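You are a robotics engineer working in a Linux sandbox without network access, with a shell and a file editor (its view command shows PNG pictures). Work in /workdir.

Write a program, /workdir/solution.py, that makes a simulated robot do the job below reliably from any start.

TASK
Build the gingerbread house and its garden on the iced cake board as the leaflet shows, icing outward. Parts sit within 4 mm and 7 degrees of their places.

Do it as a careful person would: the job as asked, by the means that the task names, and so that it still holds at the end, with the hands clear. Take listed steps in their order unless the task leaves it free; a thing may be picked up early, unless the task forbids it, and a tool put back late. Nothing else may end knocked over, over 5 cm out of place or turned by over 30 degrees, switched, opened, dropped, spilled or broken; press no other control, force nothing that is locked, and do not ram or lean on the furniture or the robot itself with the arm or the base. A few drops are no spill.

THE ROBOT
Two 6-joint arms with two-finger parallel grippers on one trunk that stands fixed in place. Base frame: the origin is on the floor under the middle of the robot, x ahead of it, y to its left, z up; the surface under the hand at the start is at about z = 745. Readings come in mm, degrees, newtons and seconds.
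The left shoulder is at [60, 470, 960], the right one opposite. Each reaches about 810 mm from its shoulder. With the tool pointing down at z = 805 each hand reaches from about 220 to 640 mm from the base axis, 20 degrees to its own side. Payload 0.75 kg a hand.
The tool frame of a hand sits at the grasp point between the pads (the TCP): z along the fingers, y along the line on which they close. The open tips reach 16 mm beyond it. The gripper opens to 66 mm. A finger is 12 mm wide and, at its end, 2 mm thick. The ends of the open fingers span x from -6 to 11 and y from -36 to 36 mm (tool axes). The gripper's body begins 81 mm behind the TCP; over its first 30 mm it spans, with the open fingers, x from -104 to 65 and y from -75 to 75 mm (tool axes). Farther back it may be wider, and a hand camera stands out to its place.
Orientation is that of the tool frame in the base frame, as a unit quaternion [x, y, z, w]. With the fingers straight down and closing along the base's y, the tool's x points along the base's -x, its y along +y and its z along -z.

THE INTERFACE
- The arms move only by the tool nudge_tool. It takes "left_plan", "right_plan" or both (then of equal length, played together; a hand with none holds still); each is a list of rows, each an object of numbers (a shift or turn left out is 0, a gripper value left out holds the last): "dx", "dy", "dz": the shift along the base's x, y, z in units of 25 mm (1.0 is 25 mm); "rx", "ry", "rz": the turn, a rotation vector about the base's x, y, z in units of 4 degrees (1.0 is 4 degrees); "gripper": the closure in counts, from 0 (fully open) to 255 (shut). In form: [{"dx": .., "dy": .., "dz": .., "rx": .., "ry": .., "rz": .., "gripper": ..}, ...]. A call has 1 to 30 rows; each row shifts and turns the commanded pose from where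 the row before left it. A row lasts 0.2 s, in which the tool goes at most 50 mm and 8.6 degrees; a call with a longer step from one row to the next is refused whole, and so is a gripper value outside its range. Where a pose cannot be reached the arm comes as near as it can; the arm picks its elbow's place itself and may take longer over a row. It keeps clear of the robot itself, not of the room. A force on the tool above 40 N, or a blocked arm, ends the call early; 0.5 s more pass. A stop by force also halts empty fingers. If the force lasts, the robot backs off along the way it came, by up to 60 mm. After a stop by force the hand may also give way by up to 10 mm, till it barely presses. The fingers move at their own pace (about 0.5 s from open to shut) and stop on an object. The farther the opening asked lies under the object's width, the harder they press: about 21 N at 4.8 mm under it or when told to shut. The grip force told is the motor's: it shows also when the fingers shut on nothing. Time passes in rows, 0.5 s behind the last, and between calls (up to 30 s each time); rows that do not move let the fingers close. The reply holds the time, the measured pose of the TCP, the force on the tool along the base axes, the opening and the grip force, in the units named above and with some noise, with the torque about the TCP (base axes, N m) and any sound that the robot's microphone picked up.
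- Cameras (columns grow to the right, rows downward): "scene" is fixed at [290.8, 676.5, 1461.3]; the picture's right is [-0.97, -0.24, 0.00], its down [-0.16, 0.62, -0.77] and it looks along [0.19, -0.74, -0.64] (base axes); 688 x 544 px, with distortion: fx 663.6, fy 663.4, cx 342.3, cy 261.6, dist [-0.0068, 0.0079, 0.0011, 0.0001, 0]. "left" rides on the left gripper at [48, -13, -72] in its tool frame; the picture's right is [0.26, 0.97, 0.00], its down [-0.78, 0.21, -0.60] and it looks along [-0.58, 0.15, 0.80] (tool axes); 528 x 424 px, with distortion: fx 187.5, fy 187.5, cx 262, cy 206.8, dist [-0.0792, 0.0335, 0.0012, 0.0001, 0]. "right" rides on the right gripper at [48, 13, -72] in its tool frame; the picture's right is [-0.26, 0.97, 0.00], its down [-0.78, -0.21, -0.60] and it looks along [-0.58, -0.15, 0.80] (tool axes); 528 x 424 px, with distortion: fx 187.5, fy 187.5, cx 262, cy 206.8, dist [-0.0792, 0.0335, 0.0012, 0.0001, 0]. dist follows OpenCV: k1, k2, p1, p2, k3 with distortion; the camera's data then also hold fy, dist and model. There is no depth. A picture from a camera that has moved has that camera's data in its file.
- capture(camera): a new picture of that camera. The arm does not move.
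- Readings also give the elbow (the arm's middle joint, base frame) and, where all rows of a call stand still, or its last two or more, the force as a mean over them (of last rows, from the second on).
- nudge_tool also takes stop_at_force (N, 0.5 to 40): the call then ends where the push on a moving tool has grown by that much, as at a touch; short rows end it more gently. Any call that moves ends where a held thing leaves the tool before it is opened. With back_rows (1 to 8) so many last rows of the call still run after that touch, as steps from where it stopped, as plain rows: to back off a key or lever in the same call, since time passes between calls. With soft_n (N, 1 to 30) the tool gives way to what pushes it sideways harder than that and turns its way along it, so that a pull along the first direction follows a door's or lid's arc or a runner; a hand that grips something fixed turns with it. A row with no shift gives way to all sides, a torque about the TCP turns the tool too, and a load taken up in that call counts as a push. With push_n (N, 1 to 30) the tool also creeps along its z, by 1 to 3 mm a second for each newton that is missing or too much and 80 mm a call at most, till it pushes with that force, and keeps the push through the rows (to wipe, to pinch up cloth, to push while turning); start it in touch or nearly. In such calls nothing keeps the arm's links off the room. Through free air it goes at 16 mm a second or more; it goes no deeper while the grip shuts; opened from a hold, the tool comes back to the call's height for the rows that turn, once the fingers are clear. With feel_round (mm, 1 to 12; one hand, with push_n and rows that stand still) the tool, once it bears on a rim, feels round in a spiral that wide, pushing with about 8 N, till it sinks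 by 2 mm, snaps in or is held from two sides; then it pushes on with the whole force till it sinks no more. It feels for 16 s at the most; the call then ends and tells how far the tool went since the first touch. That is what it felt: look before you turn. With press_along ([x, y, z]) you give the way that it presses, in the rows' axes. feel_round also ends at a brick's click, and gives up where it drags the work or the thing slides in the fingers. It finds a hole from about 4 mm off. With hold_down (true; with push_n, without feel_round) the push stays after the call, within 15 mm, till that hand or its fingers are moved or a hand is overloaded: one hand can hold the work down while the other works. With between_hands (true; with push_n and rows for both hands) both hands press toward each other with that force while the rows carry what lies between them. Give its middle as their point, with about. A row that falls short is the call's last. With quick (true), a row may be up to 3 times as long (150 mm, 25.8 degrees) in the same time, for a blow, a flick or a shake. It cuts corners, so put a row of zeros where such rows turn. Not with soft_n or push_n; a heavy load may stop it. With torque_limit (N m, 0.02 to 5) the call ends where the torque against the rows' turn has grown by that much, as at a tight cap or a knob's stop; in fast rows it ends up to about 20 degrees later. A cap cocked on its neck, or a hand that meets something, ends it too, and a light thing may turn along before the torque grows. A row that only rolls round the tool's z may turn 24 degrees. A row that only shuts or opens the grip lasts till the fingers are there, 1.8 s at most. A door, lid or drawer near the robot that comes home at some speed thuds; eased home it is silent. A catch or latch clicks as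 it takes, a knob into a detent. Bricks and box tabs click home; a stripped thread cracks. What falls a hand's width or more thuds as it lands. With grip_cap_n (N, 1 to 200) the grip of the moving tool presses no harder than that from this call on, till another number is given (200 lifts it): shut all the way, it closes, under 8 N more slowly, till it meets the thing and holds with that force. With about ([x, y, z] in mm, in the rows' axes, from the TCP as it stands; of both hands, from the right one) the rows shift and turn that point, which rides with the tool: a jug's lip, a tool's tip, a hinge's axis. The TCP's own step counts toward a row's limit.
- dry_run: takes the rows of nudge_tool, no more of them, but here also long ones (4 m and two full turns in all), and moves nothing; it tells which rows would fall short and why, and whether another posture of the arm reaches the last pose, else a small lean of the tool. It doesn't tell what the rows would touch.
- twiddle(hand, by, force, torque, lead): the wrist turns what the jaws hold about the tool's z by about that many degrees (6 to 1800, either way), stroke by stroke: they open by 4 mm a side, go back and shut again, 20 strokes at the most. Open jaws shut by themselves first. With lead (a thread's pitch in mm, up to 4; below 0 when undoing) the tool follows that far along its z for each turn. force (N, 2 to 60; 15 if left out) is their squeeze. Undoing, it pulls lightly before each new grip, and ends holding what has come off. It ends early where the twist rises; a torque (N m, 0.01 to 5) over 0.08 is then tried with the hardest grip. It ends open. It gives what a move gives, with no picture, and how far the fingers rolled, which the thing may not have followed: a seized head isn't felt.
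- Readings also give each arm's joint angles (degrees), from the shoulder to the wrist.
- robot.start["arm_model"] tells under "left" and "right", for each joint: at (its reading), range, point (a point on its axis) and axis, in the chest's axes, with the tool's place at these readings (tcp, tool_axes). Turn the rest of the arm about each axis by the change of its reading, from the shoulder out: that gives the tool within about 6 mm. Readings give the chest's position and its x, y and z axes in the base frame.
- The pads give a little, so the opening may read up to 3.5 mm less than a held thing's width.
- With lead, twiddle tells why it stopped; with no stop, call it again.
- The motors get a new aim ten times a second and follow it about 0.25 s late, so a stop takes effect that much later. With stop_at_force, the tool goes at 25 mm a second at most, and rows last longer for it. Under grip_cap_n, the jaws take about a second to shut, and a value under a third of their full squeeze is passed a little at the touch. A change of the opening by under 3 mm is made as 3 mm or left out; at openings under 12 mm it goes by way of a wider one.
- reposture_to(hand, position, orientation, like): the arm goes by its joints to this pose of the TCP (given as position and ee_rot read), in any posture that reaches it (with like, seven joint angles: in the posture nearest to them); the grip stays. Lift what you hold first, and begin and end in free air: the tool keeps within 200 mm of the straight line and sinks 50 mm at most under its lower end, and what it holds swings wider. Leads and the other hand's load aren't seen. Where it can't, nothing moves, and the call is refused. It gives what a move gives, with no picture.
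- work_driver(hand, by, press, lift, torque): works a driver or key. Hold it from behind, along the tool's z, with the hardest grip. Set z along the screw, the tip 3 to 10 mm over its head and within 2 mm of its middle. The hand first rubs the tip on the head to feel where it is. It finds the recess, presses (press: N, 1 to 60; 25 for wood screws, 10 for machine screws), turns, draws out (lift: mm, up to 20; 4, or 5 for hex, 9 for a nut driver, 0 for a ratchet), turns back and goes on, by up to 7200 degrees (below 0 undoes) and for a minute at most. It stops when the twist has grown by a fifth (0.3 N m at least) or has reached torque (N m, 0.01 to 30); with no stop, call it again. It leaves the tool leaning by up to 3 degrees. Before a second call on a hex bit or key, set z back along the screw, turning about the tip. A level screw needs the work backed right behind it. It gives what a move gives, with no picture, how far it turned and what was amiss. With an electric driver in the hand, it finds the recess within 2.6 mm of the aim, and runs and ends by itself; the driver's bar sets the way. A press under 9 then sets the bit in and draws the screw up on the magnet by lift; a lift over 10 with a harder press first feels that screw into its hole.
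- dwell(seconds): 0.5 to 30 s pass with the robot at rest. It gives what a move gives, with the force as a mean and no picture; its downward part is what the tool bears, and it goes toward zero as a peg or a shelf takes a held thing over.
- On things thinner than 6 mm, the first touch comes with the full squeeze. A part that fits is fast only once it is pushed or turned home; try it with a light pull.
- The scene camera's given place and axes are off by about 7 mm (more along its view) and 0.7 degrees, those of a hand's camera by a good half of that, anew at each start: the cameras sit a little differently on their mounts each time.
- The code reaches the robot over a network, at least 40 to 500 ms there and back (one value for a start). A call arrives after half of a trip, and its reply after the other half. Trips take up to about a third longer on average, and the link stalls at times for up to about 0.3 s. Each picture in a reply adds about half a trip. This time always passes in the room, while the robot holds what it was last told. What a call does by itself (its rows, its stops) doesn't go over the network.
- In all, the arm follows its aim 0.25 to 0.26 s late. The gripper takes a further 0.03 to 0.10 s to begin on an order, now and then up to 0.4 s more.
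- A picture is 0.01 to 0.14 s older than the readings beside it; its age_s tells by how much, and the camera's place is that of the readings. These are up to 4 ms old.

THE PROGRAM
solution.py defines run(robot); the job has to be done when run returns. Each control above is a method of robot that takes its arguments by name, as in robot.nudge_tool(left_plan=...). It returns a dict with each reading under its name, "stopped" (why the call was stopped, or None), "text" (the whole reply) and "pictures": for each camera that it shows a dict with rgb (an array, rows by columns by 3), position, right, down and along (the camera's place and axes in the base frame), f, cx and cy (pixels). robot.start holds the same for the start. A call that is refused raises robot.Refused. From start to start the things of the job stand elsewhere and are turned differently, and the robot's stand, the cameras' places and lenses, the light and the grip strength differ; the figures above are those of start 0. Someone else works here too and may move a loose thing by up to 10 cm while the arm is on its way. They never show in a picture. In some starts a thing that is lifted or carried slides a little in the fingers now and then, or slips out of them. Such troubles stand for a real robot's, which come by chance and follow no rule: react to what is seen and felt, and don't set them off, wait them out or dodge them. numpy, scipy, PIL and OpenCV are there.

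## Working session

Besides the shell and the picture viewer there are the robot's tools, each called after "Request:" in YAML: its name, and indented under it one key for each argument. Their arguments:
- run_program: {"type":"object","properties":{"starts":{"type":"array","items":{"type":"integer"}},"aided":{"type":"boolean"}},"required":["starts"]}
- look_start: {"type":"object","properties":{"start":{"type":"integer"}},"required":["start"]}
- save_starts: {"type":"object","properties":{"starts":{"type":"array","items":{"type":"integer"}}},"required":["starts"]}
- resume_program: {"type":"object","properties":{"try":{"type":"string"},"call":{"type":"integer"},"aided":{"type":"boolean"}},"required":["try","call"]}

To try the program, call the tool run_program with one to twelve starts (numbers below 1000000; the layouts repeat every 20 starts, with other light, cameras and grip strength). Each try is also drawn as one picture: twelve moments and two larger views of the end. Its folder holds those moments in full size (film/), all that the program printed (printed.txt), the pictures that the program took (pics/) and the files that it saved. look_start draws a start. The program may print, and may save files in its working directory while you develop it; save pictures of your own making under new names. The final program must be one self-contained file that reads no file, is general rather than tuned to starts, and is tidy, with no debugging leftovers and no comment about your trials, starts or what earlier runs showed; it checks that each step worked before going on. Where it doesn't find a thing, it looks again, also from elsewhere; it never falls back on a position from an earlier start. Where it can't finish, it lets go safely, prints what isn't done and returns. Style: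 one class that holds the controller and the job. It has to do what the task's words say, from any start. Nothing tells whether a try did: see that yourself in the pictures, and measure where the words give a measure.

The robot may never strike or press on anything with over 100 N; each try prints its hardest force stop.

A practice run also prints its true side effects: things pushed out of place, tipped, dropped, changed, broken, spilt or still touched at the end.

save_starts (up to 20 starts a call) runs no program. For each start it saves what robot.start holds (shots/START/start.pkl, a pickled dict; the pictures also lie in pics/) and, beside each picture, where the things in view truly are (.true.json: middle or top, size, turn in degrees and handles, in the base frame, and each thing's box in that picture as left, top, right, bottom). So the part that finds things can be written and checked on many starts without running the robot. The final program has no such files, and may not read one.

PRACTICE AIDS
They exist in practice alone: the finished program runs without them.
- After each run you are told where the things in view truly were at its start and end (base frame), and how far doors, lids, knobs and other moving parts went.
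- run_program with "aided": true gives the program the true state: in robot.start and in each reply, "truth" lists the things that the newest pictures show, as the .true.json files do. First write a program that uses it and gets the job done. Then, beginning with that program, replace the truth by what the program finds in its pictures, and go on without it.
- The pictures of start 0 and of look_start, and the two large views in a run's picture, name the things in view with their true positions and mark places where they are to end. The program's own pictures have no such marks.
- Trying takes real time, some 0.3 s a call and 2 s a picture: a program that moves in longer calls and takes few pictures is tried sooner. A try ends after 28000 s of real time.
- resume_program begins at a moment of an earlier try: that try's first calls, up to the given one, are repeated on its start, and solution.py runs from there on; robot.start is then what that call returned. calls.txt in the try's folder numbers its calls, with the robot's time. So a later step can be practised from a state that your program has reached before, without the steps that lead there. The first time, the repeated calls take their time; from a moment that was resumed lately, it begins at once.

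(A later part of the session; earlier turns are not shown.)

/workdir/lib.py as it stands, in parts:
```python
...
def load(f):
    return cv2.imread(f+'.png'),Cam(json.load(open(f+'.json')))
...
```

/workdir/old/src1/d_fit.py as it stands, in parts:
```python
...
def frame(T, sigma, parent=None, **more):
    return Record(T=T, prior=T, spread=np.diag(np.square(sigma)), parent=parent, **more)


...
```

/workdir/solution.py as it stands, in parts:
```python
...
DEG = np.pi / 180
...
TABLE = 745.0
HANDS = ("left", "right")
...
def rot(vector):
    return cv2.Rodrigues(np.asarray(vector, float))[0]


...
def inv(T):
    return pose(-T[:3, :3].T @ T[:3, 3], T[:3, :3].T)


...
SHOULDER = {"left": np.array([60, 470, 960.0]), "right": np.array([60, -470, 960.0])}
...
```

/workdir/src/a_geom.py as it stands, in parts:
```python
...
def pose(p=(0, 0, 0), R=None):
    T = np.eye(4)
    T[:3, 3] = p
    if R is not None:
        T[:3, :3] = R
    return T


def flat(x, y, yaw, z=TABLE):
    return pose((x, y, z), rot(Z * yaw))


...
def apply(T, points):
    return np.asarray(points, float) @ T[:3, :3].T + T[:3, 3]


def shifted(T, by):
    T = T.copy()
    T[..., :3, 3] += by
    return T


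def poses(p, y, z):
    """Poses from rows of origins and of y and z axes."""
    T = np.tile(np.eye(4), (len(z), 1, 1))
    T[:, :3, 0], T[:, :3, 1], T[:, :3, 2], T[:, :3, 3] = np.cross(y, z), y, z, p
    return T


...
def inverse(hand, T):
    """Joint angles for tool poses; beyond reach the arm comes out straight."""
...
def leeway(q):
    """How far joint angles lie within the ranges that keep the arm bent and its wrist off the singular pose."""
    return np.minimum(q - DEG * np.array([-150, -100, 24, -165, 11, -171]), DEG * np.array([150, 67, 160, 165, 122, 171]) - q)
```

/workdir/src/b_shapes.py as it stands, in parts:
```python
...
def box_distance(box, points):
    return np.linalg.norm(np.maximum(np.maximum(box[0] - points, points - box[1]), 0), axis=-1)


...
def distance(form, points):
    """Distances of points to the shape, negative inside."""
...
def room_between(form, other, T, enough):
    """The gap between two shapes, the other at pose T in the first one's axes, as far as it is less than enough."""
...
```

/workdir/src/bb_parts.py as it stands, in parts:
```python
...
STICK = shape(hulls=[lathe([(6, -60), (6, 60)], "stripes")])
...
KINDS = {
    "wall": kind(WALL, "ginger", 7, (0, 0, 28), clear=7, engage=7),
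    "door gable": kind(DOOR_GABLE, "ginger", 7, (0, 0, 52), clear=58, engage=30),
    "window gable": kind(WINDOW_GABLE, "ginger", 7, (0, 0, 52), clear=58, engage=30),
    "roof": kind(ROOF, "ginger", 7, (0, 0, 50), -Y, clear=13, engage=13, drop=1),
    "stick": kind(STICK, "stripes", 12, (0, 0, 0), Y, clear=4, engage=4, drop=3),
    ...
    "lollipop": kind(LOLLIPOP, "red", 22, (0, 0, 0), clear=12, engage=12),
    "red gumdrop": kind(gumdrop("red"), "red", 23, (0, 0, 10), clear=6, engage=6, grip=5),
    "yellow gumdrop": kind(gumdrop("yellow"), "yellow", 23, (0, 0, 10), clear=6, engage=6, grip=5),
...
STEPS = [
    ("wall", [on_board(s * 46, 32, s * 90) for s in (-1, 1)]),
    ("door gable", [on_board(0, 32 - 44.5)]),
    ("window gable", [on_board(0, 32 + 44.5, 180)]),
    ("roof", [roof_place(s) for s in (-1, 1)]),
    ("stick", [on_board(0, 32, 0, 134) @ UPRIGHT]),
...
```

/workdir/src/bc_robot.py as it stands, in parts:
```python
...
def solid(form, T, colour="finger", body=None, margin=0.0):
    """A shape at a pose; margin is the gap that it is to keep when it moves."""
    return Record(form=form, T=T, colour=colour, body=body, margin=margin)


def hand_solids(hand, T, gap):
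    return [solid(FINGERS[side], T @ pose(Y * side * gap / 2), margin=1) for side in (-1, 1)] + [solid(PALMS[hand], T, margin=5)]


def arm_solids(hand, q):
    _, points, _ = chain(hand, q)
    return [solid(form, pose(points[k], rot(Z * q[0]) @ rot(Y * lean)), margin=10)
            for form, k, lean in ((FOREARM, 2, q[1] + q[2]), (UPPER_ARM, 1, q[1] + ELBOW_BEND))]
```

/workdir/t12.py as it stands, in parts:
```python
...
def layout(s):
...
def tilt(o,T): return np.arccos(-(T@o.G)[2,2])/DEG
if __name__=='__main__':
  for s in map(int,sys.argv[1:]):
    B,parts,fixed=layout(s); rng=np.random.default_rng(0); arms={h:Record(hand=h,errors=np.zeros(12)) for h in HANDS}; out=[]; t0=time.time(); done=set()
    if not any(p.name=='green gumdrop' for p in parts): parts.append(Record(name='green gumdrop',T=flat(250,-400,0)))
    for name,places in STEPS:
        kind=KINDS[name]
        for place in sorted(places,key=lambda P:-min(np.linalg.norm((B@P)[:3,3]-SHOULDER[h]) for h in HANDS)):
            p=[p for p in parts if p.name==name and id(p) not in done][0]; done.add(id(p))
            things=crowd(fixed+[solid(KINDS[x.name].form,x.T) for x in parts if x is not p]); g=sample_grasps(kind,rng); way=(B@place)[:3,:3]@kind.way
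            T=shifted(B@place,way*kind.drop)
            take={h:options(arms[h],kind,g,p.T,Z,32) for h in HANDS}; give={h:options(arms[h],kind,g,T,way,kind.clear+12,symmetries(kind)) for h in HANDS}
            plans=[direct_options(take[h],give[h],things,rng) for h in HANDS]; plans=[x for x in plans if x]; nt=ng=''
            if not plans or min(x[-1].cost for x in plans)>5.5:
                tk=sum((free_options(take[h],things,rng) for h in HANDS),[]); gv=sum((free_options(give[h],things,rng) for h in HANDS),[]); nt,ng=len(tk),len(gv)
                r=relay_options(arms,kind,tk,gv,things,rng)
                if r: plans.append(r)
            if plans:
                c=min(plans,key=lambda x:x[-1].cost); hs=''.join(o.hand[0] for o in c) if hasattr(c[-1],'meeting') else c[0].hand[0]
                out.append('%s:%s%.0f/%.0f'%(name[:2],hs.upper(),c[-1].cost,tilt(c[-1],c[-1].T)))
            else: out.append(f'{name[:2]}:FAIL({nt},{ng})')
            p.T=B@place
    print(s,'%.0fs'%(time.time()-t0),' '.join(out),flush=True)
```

```bash
cd /workdir && cat > src/f_plan.py <<'E'
# ---------------------------------------------------------------- planning
# A grasp is the tool's pose in the part's frame. An option is a grasp by one hand at one pose of the part.

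PINCH = np.array([4.3, 0, 11.0])  # the middle of the finger tips' contact, in the tool's frame
PLAY = 9.0  # how much wider than a part the fingers open
HANDOVER_COST = 2.0


def crowd(solids, floor=TABLE):
    return Record(solids=solids, floor=floor, Ti=np.array([inv(s.T) for s in solids]).reshape(-1, 4, 4),
                  boxes=np.array([s.form.box for s in solids]).reshape(-1, 2, 3).transpose(1, 0, 2))


def slack(movers, things, enough=4.0):
    """By how much the movers keep more than their margins from the table and the things, up to enough."""
    least = enough
    for mover in movers:
        form = mover.form
        least = min(least, np.min(form.balls[:, :3] @ mover.T[2, :3] - form.balls[:, 3]) + mover.T[2, 3] - things.floor - mover.margin)
        T = things.Ti @ mover.T
        rough = box_distance(things.boxes, T[:, :3, :3] @ form.middle + T[:, :3, 3]) - form.radius - mover.margin
        for k in np.argsort(rough):
            if least < -12 or rough[k] >= least:
                break
            least = room_between(things.solids[k].form, form, T[k], least + mover.margin) - mover.margin
    return least


def strain(arm, tools):
    """What it costs an arm to take tool poses: nothing at ease, and infinitely much out of reach."""
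    spare = leeway(inverse(arm.hand, tools) - arm.errors[:6]) / DEG
    cost = np.sum(np.square(np.maximum(1 - spare / [10, 8, 22, 25, 22, 12], 0)) * [1, 1, 2.5, 1, 2, 1], -1)
    return np.where(spare.min(-1) > 0, cost, np.inf)


def sample_grasps(kind, rng, count=2500):
    """Random grasps of a kind of part: their poses, the widths that they grip, their depths and their own costs."""
    form = kind.form
    n = count * 12 if form.slabs else count
    angle, spin, sense = rng.uniform(-np.pi, np.pi, (3, n))
    width, cost = np.full(n, float(kind.width)), np.zeros(n)
    if form.slabs:
        across, along = np.outer(np.sign(sense), Y), np.outer(np.sin(angle), X) - np.outer(np.cos(angle), Z)
        touch = rng.uniform(*form.box, (n, 3)) * [1, 0, 1]
    else:
        across = np.outer(np.cos(spin), X) + np.outer(np.sin(spin), Y)
        if form is STICK:
            angle = np.sign(angle) * np.pi / 2 + sense / 3.0
        else:
            angle = angle / 2
        along = np.cross(across, Z) * np.sin(angle)[:, None] - np.outer(np.cos(angle), Z)
        touch = kind.centre + (np.outer(rng.uniform(-45, 45, n), Z) - along * 1.5 if form is STICK else along * 0.5)
    G = poses(touch, across, along) @ pose(-PINCH)
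    depth = np.full(n, kind.width / 2 + 5.0)
    if form.slabs:
        def within(x, z):
            return distance(form, G[:, :3, :3] @ (x, 0, z) + G[:, :3, 3]) < -1
        G = G[within(4, 15) & ~within(4, -40)]
        G = G[within(-0.5, 14) & within(9, 14) & within(4, 7)][:count]
        width = width[:len(G)]
        inner = np.array([within(x, z) for z in range(-35, 6, 5) for x in (0.2 * z - 4, 12 - 0.2 * z)])
        depth = 55 - 5 * (np.argmax(np.r_[inner, np.ones((1, len(G)))], 0) // 2)
        cost = 0.12 * np.sum(~inner[-6:], 0) + depth / 100
    elif form is STICK:
        depth = 6 / np.abs(np.sin(angle)) + 8
    lever = G[:, :3, :3] @ PINCH + G[:, :3, 3] - kind.centre
    return Record(G=G, width=width, depth=depth, lever=lever, cost=cost + np.linalg.norm(lever, axis=1) / 120)


def symmetries(kind):
    """The turns of a part that leave it as it is."""
    if kind.form.slabs:
        return np.array([flat(0, 0, angle, 0) for angle in ((0,) if kind.colour == "ginger" else (0, np.pi))])
    spins = np.array([flat(0, 0, angle, 0) for angle in np.arange(30) * 12 * DEG])
    return np.r_[spins, spins @ pose(R=rot(X * np.pi))] if kind.form is STICK else spins


def backed(tool, by):
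    return shifted(tool, -tool[..., :3, 2] * np.asarray(by)[..., None])


def make_offer(arm, kind, grasps, T, way, rise):
    """The costs for an arm of the grasps on a part at each of the poses T, from which it is to rise along way."""
    tools = T[:, None] @ grasps.G
    cost = np.max([strain(arm, t) for t in (tools, shifted(tools, way * rise), backed(tools, grasps.depth + 14))], 0)
    torque = np.linalg.norm(np.cross(grasps.lever @ T[:, :3, :3].transpose(0, 2, 1), way), axis=-1)
    cost = cost + grasps.cost + 0.8 * (1 + tools[..., 2, 2]) + torque / 70
    if not kind.form.slabs:
        cost = np.where(np.abs(tools[..., 2, 1]) < 0.45, cost + 3 * np.abs(tools[..., 2, 1]), np.inf)
    return Record(arm=arm, kind=kind, grasps=grasps, T=T, way=way, rise=rise, tools=tools, cost=cost, checked={})


def clearance_cost(offer, turn, g, things):
    """What the nearness of other things adds to the cost of an option."""
    if (turn, g) not in offer.checked:
        hand, grasps, tool = offer.arm.hand, offer.grasps, offer.tools[turn, g]
        wide, back = grasps.width[g] + PLAY, grasps.depth[g] + 14
        least = 4.0
        for T, gap in ((tool, wide), (backed(tool, back), wide), (backed(tool, back / 2), wide),
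                       (shifted(tool, offer.way * offer.rise), grasps.width[g]), (shifted(tool, offer.way * offer.rise / 2), grasps.width[g])):
            least = slack(hand_solids(hand, T, gap) + arm_solids(hand, inverse(hand, T))[:1], things, least)
            if least < 0:
                break
        if least >= 0:
            least = min(least, room_between(PALMS[hand], offer.kind.form, inv(grasps.G[g]), 10) - 6)
        offer.checked[turn, g] = np.square(1 - least / 4) * 1.2 if least >= 0 else np.inf
    return offer.checked[turn, g]


def option(offer, turn, g, cost):
    grasps = offer.grasps
    return Record(hand=offer.arm.hand, G=grasps.G[g], width=grasps.width[g], depth=grasps.depth[g], T=offer.T[turn], cost=cost)


def families(cost, tools, lever):
    """The usable options in families of like grasps, the cheapest first; of each family, ever dearer members."""
    turn, g = np.nonzero(np.isfinite(cost))
    order = np.argsort(cost[turn, g])
    turn, g = turn[order], g[order]
    traits = np.c_[tools[turn, g, :3, 2] * 2.6, tools[turn, g, :3, 1] * 0.8, lever[g] / 45].round().astype(int)
    _, first, family = np.unique((traits + 8) @ 16 ** np.arange(9), return_index=True, return_inverse=True)
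    for k in np.argsort(first):
        members = np.flatnonzero(family == k)
        members = members[np.unique(np.geomspace(1, len(members), 9).astype(int)) - 1]
        yield list(zip(turn[members], g[members]))


def free_options(offer, things, wanted=40):
    """A varied choice of an offer's options that touch nothing, cheapest first."""
    found = []
    for family in itertools.islice(families(offer.cost, offer.tools, offer.grasps.lever), 3 * wanted):
        for turn, g in family:
            if np.isfinite(clearance_cost(offer, turn, g, things)):
                found.append(option(offer, turn, g, offer.cost[turn, g] + clearance_cost(offer, turn, g, things)))
                break
        if len(found) == wanted:
            break
    return sorted(found, key=lambda o: o.cost)


def direct_options(take, give, things, limit=np.inf):
    """The cheapest pair of options found that take and give a part with one grasp, or None."""
    cost, best = take.cost + give.cost, None
    for family in itertools.islice(families(cost, give.tools, give.grasps.lever), 100):
        for turn, g in family:
            if cost[turn, g] < limit - 0.1 and np.isfinite(clearance_cost(take, 0, g, things)):
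                total = cost[turn, g] + clearance_cost(take, 0, g, things) + clearance_cost(give, turn, g, things)
                if total < limit:
                    limit, best = total, [option(take, 0, g, 0), option(give, turn, g, total)]
    return best


def hands_fit(first, second):
    """Whether the second hand can take a part that the first one holds, and the first one can leave it then."""
    tips = [apply(o.G, PINCH) for o in (first, second)]
    if first.G[:3, 2] @ second.G[:3, 2] > 0.6 or np.linalg.norm(tips[0] - tips[1]) < 16:
        return False
    for still, mover in ((first, second), (second, first)):
        things = crowd(hand_solids(still.hand, still.G, still.width + PLAY), -np.inf)
        for back in (0, mover.depth + 14):
            movers = hand_solids(mover.hand, backed(mover.G, back), mover.width + PLAY)
            if slack(movers[2:], things, 15) < 15 or slack(movers[:2], things, 5) < 5:
                return False
    return True


def meeting_pose(arms, first, second, things, rng, count=3000):
    """A pose of the part in free air at which both hands have their grasps with ease, or None."""
    T = np.tile(np.eye(4), (count, 1, 1))
    T[:, :3, :3] = Rotation.random(count, random_state=rng).as_matrix()
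    T[:, :3, 3] = rng.uniform((320, -90, 930), (450, 90, 1040), (count, 3)) - T[:, :3, :3] @ apply(second.G, PINCH)
    cost = 0
    for o in (first, second):
        cost = cost + strain(arms[o.hand], T @ o.G) + strain(arms[o.hand], backed(T @ o.G, o.depth + 45)) + (1 + (T @ o.G)[:, 2, 2]) ** 2
    for k in np.argsort(cost)[:12]:
        if np.isfinite(cost[k]):
            hands = [hand_solids(o.hand, T[k] @ o.G, 66) for o in (first, second)]
            limbs = [arm_solids(o.hand, inverse(o.hand, T[k] @ o.G)) for o in (first, second)]
            if min(slack(sum(hands + limbs, []), things, 25), slack(limbs[0], crowd(limbs[1] + hands[1]), 25),
                   slack(limbs[1], crowd(hands[0]), 25)) >= 25:
                return T[k]
    return None


def relay_options(arms, kind, takes, gives, things, rng):
    """The cheapest chain of options found that passes a part from hand to hand, once or twice, or None."""
    def link(first, second):
        if hands_fit(first, second):
            return meeting_pose(arms, first, second, things, rng)
        return None

    pairs = sorted(itertools.product(takes, gives), key=lambda p: p[0].cost + p[1].cost + HANDOVER_COST * (p[0].hand == p[1].hand))
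    grasps, tried = sample_grasps(kind, rng, 400), 0
    for first, last in pairs:
        chain_ = [first, last]
        if first.hand == last.hand:
            tried += 1
            if tried > 8:
                continue
            other = HANDS[first.hand == "left"]
            facing = np.maximum(grasps.G[:, :3, 2] @ first.G[:3, 2], grasps.G[:, :3, 2] @ last.G[:3, 2])
            middles = (Record(hand=other, G=grasps.G[g], width=grasps.width[g], depth=grasps.depth[g])
                       for g in np.argsort(grasps.cost + 3 * np.maximum(facing, -0.1))[:40])
            chain_.insert(1, next((m for m in middles if hands_fit(first, m) and hands_fit(m, last)
                                   and room_between(PALMS[other], kind.form, inv(m.G), 10) > 6), None))
            if chain_[1] is None:
                continue
        meetings = [link(a, b) for a, b in zip(chain_, chain_[1:])]
        if all(T is not None for T in meetings):
            chain_ = [first] + [Record(**vars(o), meeting=T) for o, T in zip(chain_[1:], meetings)]
            chain_[-1].cost += first.cost + HANDOVER_COST * len(meetings)
            return chain_
    return None


E
sed -i 's/(0, 0, 10), clear=6, engage=6, grip=5/(0, 0, 12.5), clear=6, engage=6, drop=2, grip=5/' src/bb_parts.py
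python - <<'E'
s=open('/workdir/t12.py').read()
a=s.index("if __name__")
s=s[:a]+'''if __name__=='__main__':
  for s in map(int,sys.argv[1:]):
    B,parts,fixed=layout(s); rng=np.random.default_rng(0); arms={h:Record(hand=h,errors=np.zeros(12)) for h in HANDS}; out=[]; t0=time.time(); done=set()
    if not any(p.name=='green gumdrop' for p in parts): parts.append(Record(name='green gumdrop',T=flat(270,-560,0)))
    for name,places in STEPS:
        kind=KINDS[name]
        for place in sorted(places,key=lambda P:-min(np.linalg.norm((B@P)[:3,3]-SHOULDER[h]) for h in HANDS)):
            p=[p for p in parts if p.name==name and id(p) not in done][0]; done.add(id(p))
            things=crowd(fixed+[solid(KINDS[x.name].form,x.T) for x in parts if x is not p]); g=sample_grasps(kind,rng); way=(B@place)[:3,:3]@kind.way
            T=shifted(B@place,way*kind.drop)
            take={h:make_offer(arms[h],kind,g,p.T[None],Z,32) for h in HANDS}; give={h:make_offer(arms[h],kind,g,T@symmetries(kind),way,kind.clear+12) for h in HANDS}
            plans=[direct_options(take[h],give[h],things) for h in HANDS]; plans=[x for x in plans if x]; nt=ng=''; tk=gv=[]
            if not plans or min(x[-1].cost for x in plans)>5.5:
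                tk=sum((free_options(take[h],things) for h in HANDS),[]); gv=sum((free_options(give[h],things) for h in HANDS),[]); nt,ng=len(tk),len(gv)
                r=relay_options(arms,kind,tk,gv,things,rng) if name[-4:] not in('drop','ipop') else None
                if r: plans.append(r)
            if plans:
                c=min(plans,key=lambda x:x[-1].cost); hs=''.join(o.hand[0] for o in c) if hasattr(c[-1],'meeting') else c[0].hand[0]
                out.append('%s:%s%.0f/%.0f'%(name[:2],hs.upper(),c[-1].cost,tilt(c[-1],c[-1].T)))
            elif gv and name[-4:] in('drop','ipop'):
                o=min(gv,key=lambda o:o.cost); out.append('%s:t%d%s%.0f/%.0f'%(name[:2],nt,o.hand[0],o.cost,tilt(o,o.T)))
            else: out.append(f'{name[:2]}:FAIL({nt},{ng})')
            p.T=B@place
    print(s,'%.0fs'%(time.time()-t0),' '.join(out),flush=True)
'''
open('/workdir/t12.py','w').write(s)
E
export OMP_NUM_THREADS=1; (python t12.py 0 1 2 3 4 5 6 7 8 9 > o1.txt &  python t12.py 10 11 12 13 14 15 16 17 18 19 > o2.txt; wait); cat o1.txt o2.txt
```

```text
0 9s wa:LR4/55 wa:L1/22 do:L2/53 wi:LR4/49 ro:LRL6/46 ro:L6/64 st:R2/28 gr:FAIL(17,0) gr:R1/23 wh:FAIL(32,0) wh:R4/22 lo:R0/47 lo:R0/47 re:R0/0 ye:R0/12 gr:R0/10
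1 15s wa:L1/19 wa:L1/23 do:L1/3 wi:L2/31 ro:L1/45 ro:LR6/55 st:R1/23 gr:FAIL(13,0) gr:R1/21 wh:RL4/36 wh:R2/14 lo:t25l0/16 lo:t0l0/35 re:t40l0/0 ye:t40l0/11 gr:t40l0/11
2 11s wa:L2/44 wa:LR4/59 do:L2/56 wi:LR5/78 ro:FAIL(0,37) ro:FAIL(0,23) st:R2/23 gr:RL4/40 gr:R1/18 wh:RL4/48 wh:R2/14 lo:R0/53 lo:R1/57 re:R0/14 ye:R0/14 gr:R0/10
3 10s wa:R3/45 wa:LR4/59 do:L2/48 wi:LR4/36 ro:LR5/47 ro:LR5/79 st:R1/18 gr:FAIL(16,10) gr:R1/15 wh:R2/24 wh:R2/15 lo:R0/44 lo:t0r0/16 re:R0/2 ye:R0/9 gr:R0/7
4 16s wa:L1/7 wa:L1/21 do:L1/32 wi:L1/6 ro:L1/45 ro:LR5/69 st:R2/16 gr:R1/16 gr:FAIL(15,9) wh:R2/18 wh:FAIL(19,7) lo:FAIL(19,0) lo:FAIL(18,0) re:R0/16 ye:FAIL(40,0) gr:t40l0/11
5 19s wa:L1/13 wa:L1/23 do:L1/3 wi:L2/31 ro:L1/45 ro:L5/63 st:R2/48 gr:FAIL(20,1) gr:R1/17 wh:RL5/41 wh:FAIL(0,12) lo:t30l0/11 lo:t8l0/35 re:t40l0/0 ye:t8l0/12 gr:t40l0/0
6 11s wa:L1/13 wa:L1/1 do:L2/44 wi:L1/6 ro:L1/45 ro:L5/63 st:R1/15 gr:FAIL(15,0) gr:R1/17 wh:R4/49 wh:R2/21 lo:R1/77 lo:t0r0/32 re:R0/5 ye:R0/12 gr:R0/8
7 8s wa:LR4/19 wa:L2/22 do:L2/34 wi:L1/30 ro:L1/45 ro:LR5/69 st:R2/29 gr:FAIL(22,0) gr:R2/19 wh:R2/22 wh:R2/21 lo:R0/42 lo:t0r0/18 re:R0/0 ye:R0/14 gr:R0/7
8 12s wa:L2/42 wa:L1/21 do:L2/41 wi:L1/20 ro:L1/46 ro:FAIL(0,11) st:R2/52 gr:R1/26 gr:FAIL(14,8) wh:R3/18 wh:FAIL(22,0) lo:FAIL(23,0) lo:FAIL(0,0) re:FAIL(40,0) ye:FAIL(40,0) gr:FAIL(40,0)
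9 8s wa:L1/13 wa:L1/23 do:L1/20 wi:L1/6 ro:L1/45 ro:L5/63 st:R1/19 gr:FAIL(17,0) gr:R1/17 wh:R3/39 wh:R2/15 lo:R1/39 lo:R1/56 re:R0/0 ye:R0/12 gr:R0/8
10 16s wa:L1/27 wa:L1/23 do:L1/12 wi:L2/39 ro:L1/45 ro:LRL12/54 st:R3/52 gr:FAIL(21,0) gr:R1/32 wh:RL5/33 wh:R2/24 lo:t6l0/11 lo:t18l0/32 re:t40l0/4 ye:t14l0/16 gr:t40l0/0
11 13s wa:LR4/56 wa:L1/24 do:L1/24 wi:LRL6/53 ro:L1/46 ro:LR6/63 st:R2/50 gr:R1/15 gr:RL4/47 wh:R3/12 wh:RL5/58 lo:t0r0/11 lo:R4/80 re:R1/23 ye:R0/11 gr:R0/8
12 21s wa:L1/2 wa:LR4/54 do:L2/22 wi:L1/28 ro:LR5/66 ro:L5/54 st:R0/5 gr:R1/6 gr:RL5/55 wh:R3/23 wh:RL6/21 lo:t22l3/46 lo:FAIL(8,0) re:R1/22 ye:FAIL(40,0) gr:t40l0/8
13 19s wa:LR4/56 wa:L2/29 do:L2/30 wi:LR4/23 ro:L3/46 ro:L5/71 st:R0/5 gr:FAIL(17,0) gr:R1/19 wh:R2/14 wh:R2/15 lo:t4l0/27 lo:t11l0/27 re:t40l1/27 ye:t40l0/11 gr:R0/11
14 12s wa:L2/39 wa:LR4/59 do:LR4/56 wi:L2/46 ro:LR5/82 ro:LR5/74 st:R2/26 gr:FAIL(17,0) gr:R1/25 wh:FAIL(31,1) wh:R3/9 lo:FAIL(31,0) lo:FAIL(18,0) re:FAIL(12,0) ye:FAIL(45,0) gr:FAIL(40,0)
15 14s wa:L3/49 wa:LR4/59 do:LR4/38 wi:L2/44 ro:LR6/93 ro:L5/58 st:R1/11 gr:FAIL(15,6) gr:R1/15 wh:FAIL(31,0) wh:R2/18 lo:FAIL(18,0) lo:FAIL(22,0) re:R1/15 ye:FAIL(75,0) gr:FAIL(40,0)
16 12s wa:LR4/47 wa:L1/22 do:L2/21 wi:L2/36 ro:L1/45 ro:L5/78 st:R1/23 gr:FAIL(12,0) gr:FAIL(12,12) wh:FAIL(26,0) wh:R2/14 lo:t22l0/35 lo:L1/30 re:t22l1/22 ye:t40l0/11 gr:t40l0/11
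17 9s wa:L1/26 wa:L1/29 do:L2/20 wi:LR4/31 ro:FAIL(0,69) ro:FAIL(0,10) st:RL3/26 gr:FAIL(15,11) gr:R1/15 wh:RL5/18 wh:R2/23 lo:R0/47 lo:R4/56 re:t40l0/0 ye:R1/32 gr:R0/10
18 12s wa:R3/43 wa:LR4/59 do:R3/61 wi:LR4/74 ro:LR5/47 ro:FAIL(0,9) st:R1/5 gr:FAIL(15,8) gr:R1/14 wh:R2/24 wh:R2/15 lo:t0r0/35 lo:t0r0/16 re:R0/4 ye:R0/11 gr:R0/9
19 13s wa:L2/34 wa:L1/21 do:L1/12 wi:L1/20 ro:L2/45 ro:LR5/65 st:R1/16 gr:R1/16 gr:FAIL(15,11) wh:R2/19 wh:RL5/28 lo:t14l2/56 lo:t0l1/42 re:FAIL(40,0) ye:t40l1/36 gr:t40l0/0
```

```bash
cd /workdir && sed -n 150,260p solution.py; python - <<'E'
import pickle
L=pickle.load(open('/workdir/runs/006_start19/log.pkl','rb'))
for t,o in L[:3]:
    print(t,{k:(v if k not in('pictures','truth') else '..') for k,v in o.items()})
for t,o in L:
    if o['pictures']:
        p=list(o['pictures'].values())[0]; print({k:v for k,v in p.items() if k!='rgb'}); print(o['text'][:600]); print(o['truth'][0]); break
E
```

```text
    "tool leaning outward by tilt toward heading head; roll about tool z"
    R0=np.diag([-1.,1,-1])
    return Rot.from_euler('z',head,degrees=True).as_matrix()@Rot.from_euler('y',-tilt,degrees=True).as_matrix()@R0@Rot.from_euler('z',roll,degrees=True).as_matrix()
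def joints(h,o,near=None):
    q=np.delete(o[h+'_joint angles'],2)*JOINT_SIGN[h]*DEG; q0=q.copy()
    T,P,A=chain(h,q); R=Rotation.from_quat(o[h+'_ee_rot']).as_matrix()
    Jp=np.cross(A,T[:3,3]-P).T; Je=np.cross(A,P[2]-P).T*[1,1,0,0,0,0]
    J=np.r_[Jp/.05,Je/.1,A.T/(.04*DEG),np.eye(6)/(.04*DEG)]
    r=np.r_[(o[h+'_position']-T[:3,3])/.05,(o[h+'_elbow']-P[2])/.1,rotvec(R@T[:3,:3].T)/(.04*DEG),np.zeros(6)]
    return q+np.linalg.lstsq(J,r,rcond=None)[0]
def run(robot):
    e=Ex(robot); D=[]; yaw=robot.start['truth'][0]['yaw']; b=np.array(robot.start['truth'][0]['centre'])
    import builtins; out=[]; global print; print=lambda *a: out.append(a)
    def rowto(h,T):
        p0,R0=e.cmd[h]; e.cmd[h]=(T[:3,3].copy(),T[:3,:3].copy())
        return dict(zip('dx dy dz rx ry rz'.split(),map(float,np.r_[(T[:3,3]-p0)/25,rotvec(T[:3,:3]@R0.T)/DEG/4])))
    def mv(h,qs,tag):
        o=robot.nudge_tool(**{h+'_plan':[rowto(h,forward(h,q)) for q in qs]}); e.last=o
        D.append((tag,h,o['time_s'],qs[-1].copy(),joints(h,o),o[h+'_contact_force'],o[h+'_position']))
    def sync(h,p,R):
        o=robot.reposture_to(hand=h,position=[float(x) for x in p],orientation=[float(x) for x in Rotation.from_matrix(R).as_quat()]); e.last=o; e.cmd[h]=(np.array(p,float),R)
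        out.append(o['text']); q=inverse(h,pose(p,R)); D.append(('sync',h,o['time_s'],q.copy(),joints(h,o),o[h+'_contact_force'],o[h+'_position'])); return q
    if yaw==2:   # small steps, all joints at once
        e.go('left',[350,450,1020]); h='right'; q=sync(h,[470,-100,930],ori(40,20))
        q=q+3*DEG; mv(h,[q-2*DEG,q-DEG,q],'in')
        for step,n in((.1,30),(.2,15),(.04,30)):
            for k in range(n): q=q+step*DEG; mv(h,[q],'s%g'%step)
        q=q-6*DEG; mv(h,[q+4*DEG,q+2*DEG,q],'in')
        for step,n in((-.1,30),(-.2,15),(-.04,30)):
            for k in range(n): q=q+step*DEG; mv(h,[q],'s%g'%step)
    elif yaw in(8,104):  # hysteresis over postures
        rng=np.random.default_rng(int(yaw)); h='right' if yaw==8 else 'left'; o='left' if yaw==8 else 'right'; sg=1 if yaw==8 else -1
        e.go(o,[300,500*sg,1020]); q=sync(h,[450,-250*sg,1020],ori(30*sg,0))
        for k in range(16):
            while 1:
                hd=rng.uniform(0,50); r=rng.uniform(330,680); T=pose(SHOULDER[h]+[r*np.cos(hd*DEG),sg*r*np.sin(hd*DEG),rng.uniform(0,60)],ori(sg*hd+rng.uniform(-60,60),rng.uniform(0,50),rng.uniform(-60,60)))
                q1=inverse(h,T)
                if q1 is not None and q1[2]>35*DEG and q1[4]>20*DEG and T[0,3]<660 and abs(q1[5])<2.5: break
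            n=int(np.ceil(max(np.abs(q1-q).max()/DEG/3,2)))
            path=list(np.linspace(q,q1,n+1)[1:]); q=q1
            while path: mv(h,path[:30],'far'); path=path[30:]
            s=rng.choice([-1,1],6); s[1]=-1
            for sign,n in((1,2),(1,5),(-1,2),(-1,5)):
                d=s*sign*DEG*np.array([1,4 if n==2 else 1,2.5 if n==2 else 1,2,2,2]); mv(h,[q+d*(i+1)/n for i in range(n)],'h%d'%n); q=q+d
    else:  # pictures of the grippers
        for h,o,sg in(('right','left',1),('left','right',-1)):
            e.go(o,[300,450*sg,1020],ori())
            u=unit((b-SHOULDER[h])*[1,1,0]); hd=np.arctan2(u[1],u[0])/DEG
            e.go(h,b-u*70+Z*200,ori(hd,5)); e.cap(h,'board')
            e.go(h,b-u*60+Z*90,ori(hd,5))
            for g in (0,80,160,220,255):
                e.go(h,e.cmd[h][0],grip=g); e.go(h,e.cmd[h][0]); e.cap(h,'fing')
            e.go(h,b-u*70+Z*200,ori(hd,5,50*sg),grip=0); e.cap(h,'board')
            e.go(h,b-u*20+Z*200,ori(hd,30,-50*sg),grip=0); e.cap(h,'board')
        e.go('left',[400,260,1000],ori(-40,0)); 
        e.go('right',[400,-20,930],ori(75,55))
        e.go('left',[430,130,930],ori(-45,0))
        for r in(-135,-90,-45,0,45,90,135):
            e.go('left',[430,130,930],ori(-45,0,r),w=8); e.cap('right','hand')
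        e.save()
    pickle.dump((D,out),open('D.pkl','wb'))
go {'stopped': None, 'text': "time_s: 2.7\nleft_position: [299.6, 450.0, 1022.4]\nleft_ee_rot: [-0.001, 1.0, -0.005, -0.004]\nleft_contact_force: [10.5, -1.2, 4.5]\nleft_wrist_torque: [0.1, 0.31, 0.03]\nleft_finger_gap: 65.9\nleft_grasp_force: 0.1\nleft_joint angles: [4.2, -21.7, 0.0, 119.1, 0.7, 83.1, 4.2]\nleft_elbow: [5.0, 474.0, 1261.0]\nright_position: [383.5, -165.3, 987.2]\nright_ee_rot: [-0.001, 1.0, -0.004, -0.004]\nright_contact_force: [3.7, 4.0, 2.7]\nright_wrist_torque: [-0.22, 0.13, -0.03]\nright_finger_gap: 65.9\nright_grasp_force: 0.0\nright_joint angles: [43.3, 18.1, 0.0, 79.5, 0.0, 83.2, 43.1]\nright_elbow: [169.0, -367.0, 1227.1]\nleft joints allow a turn about the tool's z of: [170.0, -170.0]\nchest position: [0.1, 0.0, 960.0]\nchest axes: [[1.0, 0.0, 0.0], [0.0, 1.0, 0.0], [0.0, 0.0, 1.0]]", 'time_s': 2.7, 'left_position': [299.6, 450.0, 1022.4], 'left_ee_rot': [-0.001, 1.0, -0.005, -0.004], 'left_contact_force': [10.5, -1.2, 4.5], 'left_wrist_torque': [0.1, 0.31, 0.03], 'left_finger_gap': 65.9, 'left_grasp_force': 0.1, 'left_joint angles': [4.2, -21.7, 0.0, 119.1, 0.7, 83.1, 4.2], 'left_elbow': [5.0, 474.0, 1261.0], 'right_position': [383.5, -165.3, 987.2], 'right_ee_rot': [-0.001, 1.0, -0.004, -0.004], 'right_contact_force': [3.7, 4.0, 2.7], 'right_wrist_torque': [-0.22, 0.13, -0.03], 'right_finger_gap': 65.9, 'right_grasp_force': 0.0, 'right_joint angles': [43.3, 18.1, 0.0, 79.5, 0.0, 83.2, 43.1], 'right_elbow': [169.0, -367.0, 1227.1], "left joints allow a turn about the tool's z of": [170.0, -170.0], 'chest position': [0.1, 0.0, 960.0], 'chest axes': [[1.0, 0.0, 0.0], [0.0, 1.0, 0.0], [0.0, 0.0, 1.0]], 'truth': '..', 'pictures': '..'}
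go {'stopped': None, 'text': "time_s: 5.2\nleft_position: [299.2, 451.5, 1022.1]\nleft_ee_rot: [-0.003, 1.0, -0.006, -0.004]\nleft_contact_force: [9.3, -1.8, 3.2]\nleft_wrist_torque: [0.08, 0.23, -0.01]\nleft_finger_gap: 65.9\nleft_grasp_force: 0.1\nleft_joint angles: [3.8, -21.7, 0.0, 119.2, 0.7, 83.0, 4.0]\nleft_elbow: [4.0, 474.0, 1261.1]\nright_position: [404.8, -28.5, 956.3]\nright_ee_rot: [-0.436, 0.899, 0.025, 0.036]\nright_contact_force: [-14.7, -18.7, -6.5]\nright_wrist_torque: [0.13, -0.2, -0.01]\nright_finger_gap: 65.9\nright_grasp_force: 0.1\nright_joint angles: [51.7, 41.4, 0.0, 46.7, 0.8, 87.0, -0.1]\nright_elbow: [210.8, -279.1, 1146.0]\nright joints allow a turn about the tool's z of: [170.0, -170.0]\nchest position: [0.1, 0.0, 960.0]\nchest axes: [[1.0, 0.0, 0.0], [0.0, 1.0, 0.0], [0.0, 0.0, 1.0]]", 'time_s': 5.2, 'left_position': [299.2, 451.5, 1022.1], 'left_ee_rot': [-0.003, 1.0, -0.006, -0.004], 'left_contact_force': [9.3, -1.8, 3.2], 'left_wrist_torque': [0.08, 0.23, -0.01], 'left_finger_gap': 65.9, 'left_grasp_force': 0.1, 'left_joint angles': [3.8, -21.7, 0.0, 119.2, 0.7, 83.0, 4.0], 'left_elbow': [4.0, 474.0, 1261.1], 'right_position': [404.8, -28.5, 956.3], 'right_ee_rot': [-0.436, 0.899, 0.025, 0.036], 'right_contact_force': [-14.7, -18.7, -6.5], 'right_wrist_torque': [0.13, -0.2, -0.01], 'right_finger_gap': 65.9, 'right_grasp_force': 0.1, 'right_joint angles': [51.7, 41.4, 0.0, 46.7, 0.8, 87.0, -0.1], 'right_elbow': [210.8, -279.1, 1146.0], "right joints allow a turn about the tool's z of": [170.0, -170.0], 'chest position': [0.1, 0.0, 960.0], 'chest axes': [[1.0, 0.0, 0.0], [0.0, 1.0, 0.0], [0.0, 0.0, 1.0]], 'truth': '..', 'pictures': '..'}
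cap:right:board {'stopped': None, 'text': 'taken', 'taken': '', 'truth': '..', 'pictures': '..'}
{'position': array([ 362.2,  -63.4, 1024.9]), 'right': array([-0.603 ,  0.797 ,  0.0341]), 'down': array([0.6133, 0.4358, 0.6588]), 'along': array([ 0.5103,  0.4182, -0.7515]), 'f': 187.5, 'cx': 262.0, 'cy': 206.8, 'fy': 187.5, 'dist': array([-0.0792,  0.0335,  0.0012,  0.0001,  0.    ]), 'model': 'radial', 'age_s': 0.034}
taken
{'name': 'iced cake board', 'centre': [447.0, 30.0, 756.0], 'size': [310.0, 216.0, 22.0], 'yaw': 108.0, 'tilt': 0, 'foot_top_z': [745.0, 767.0]}
```

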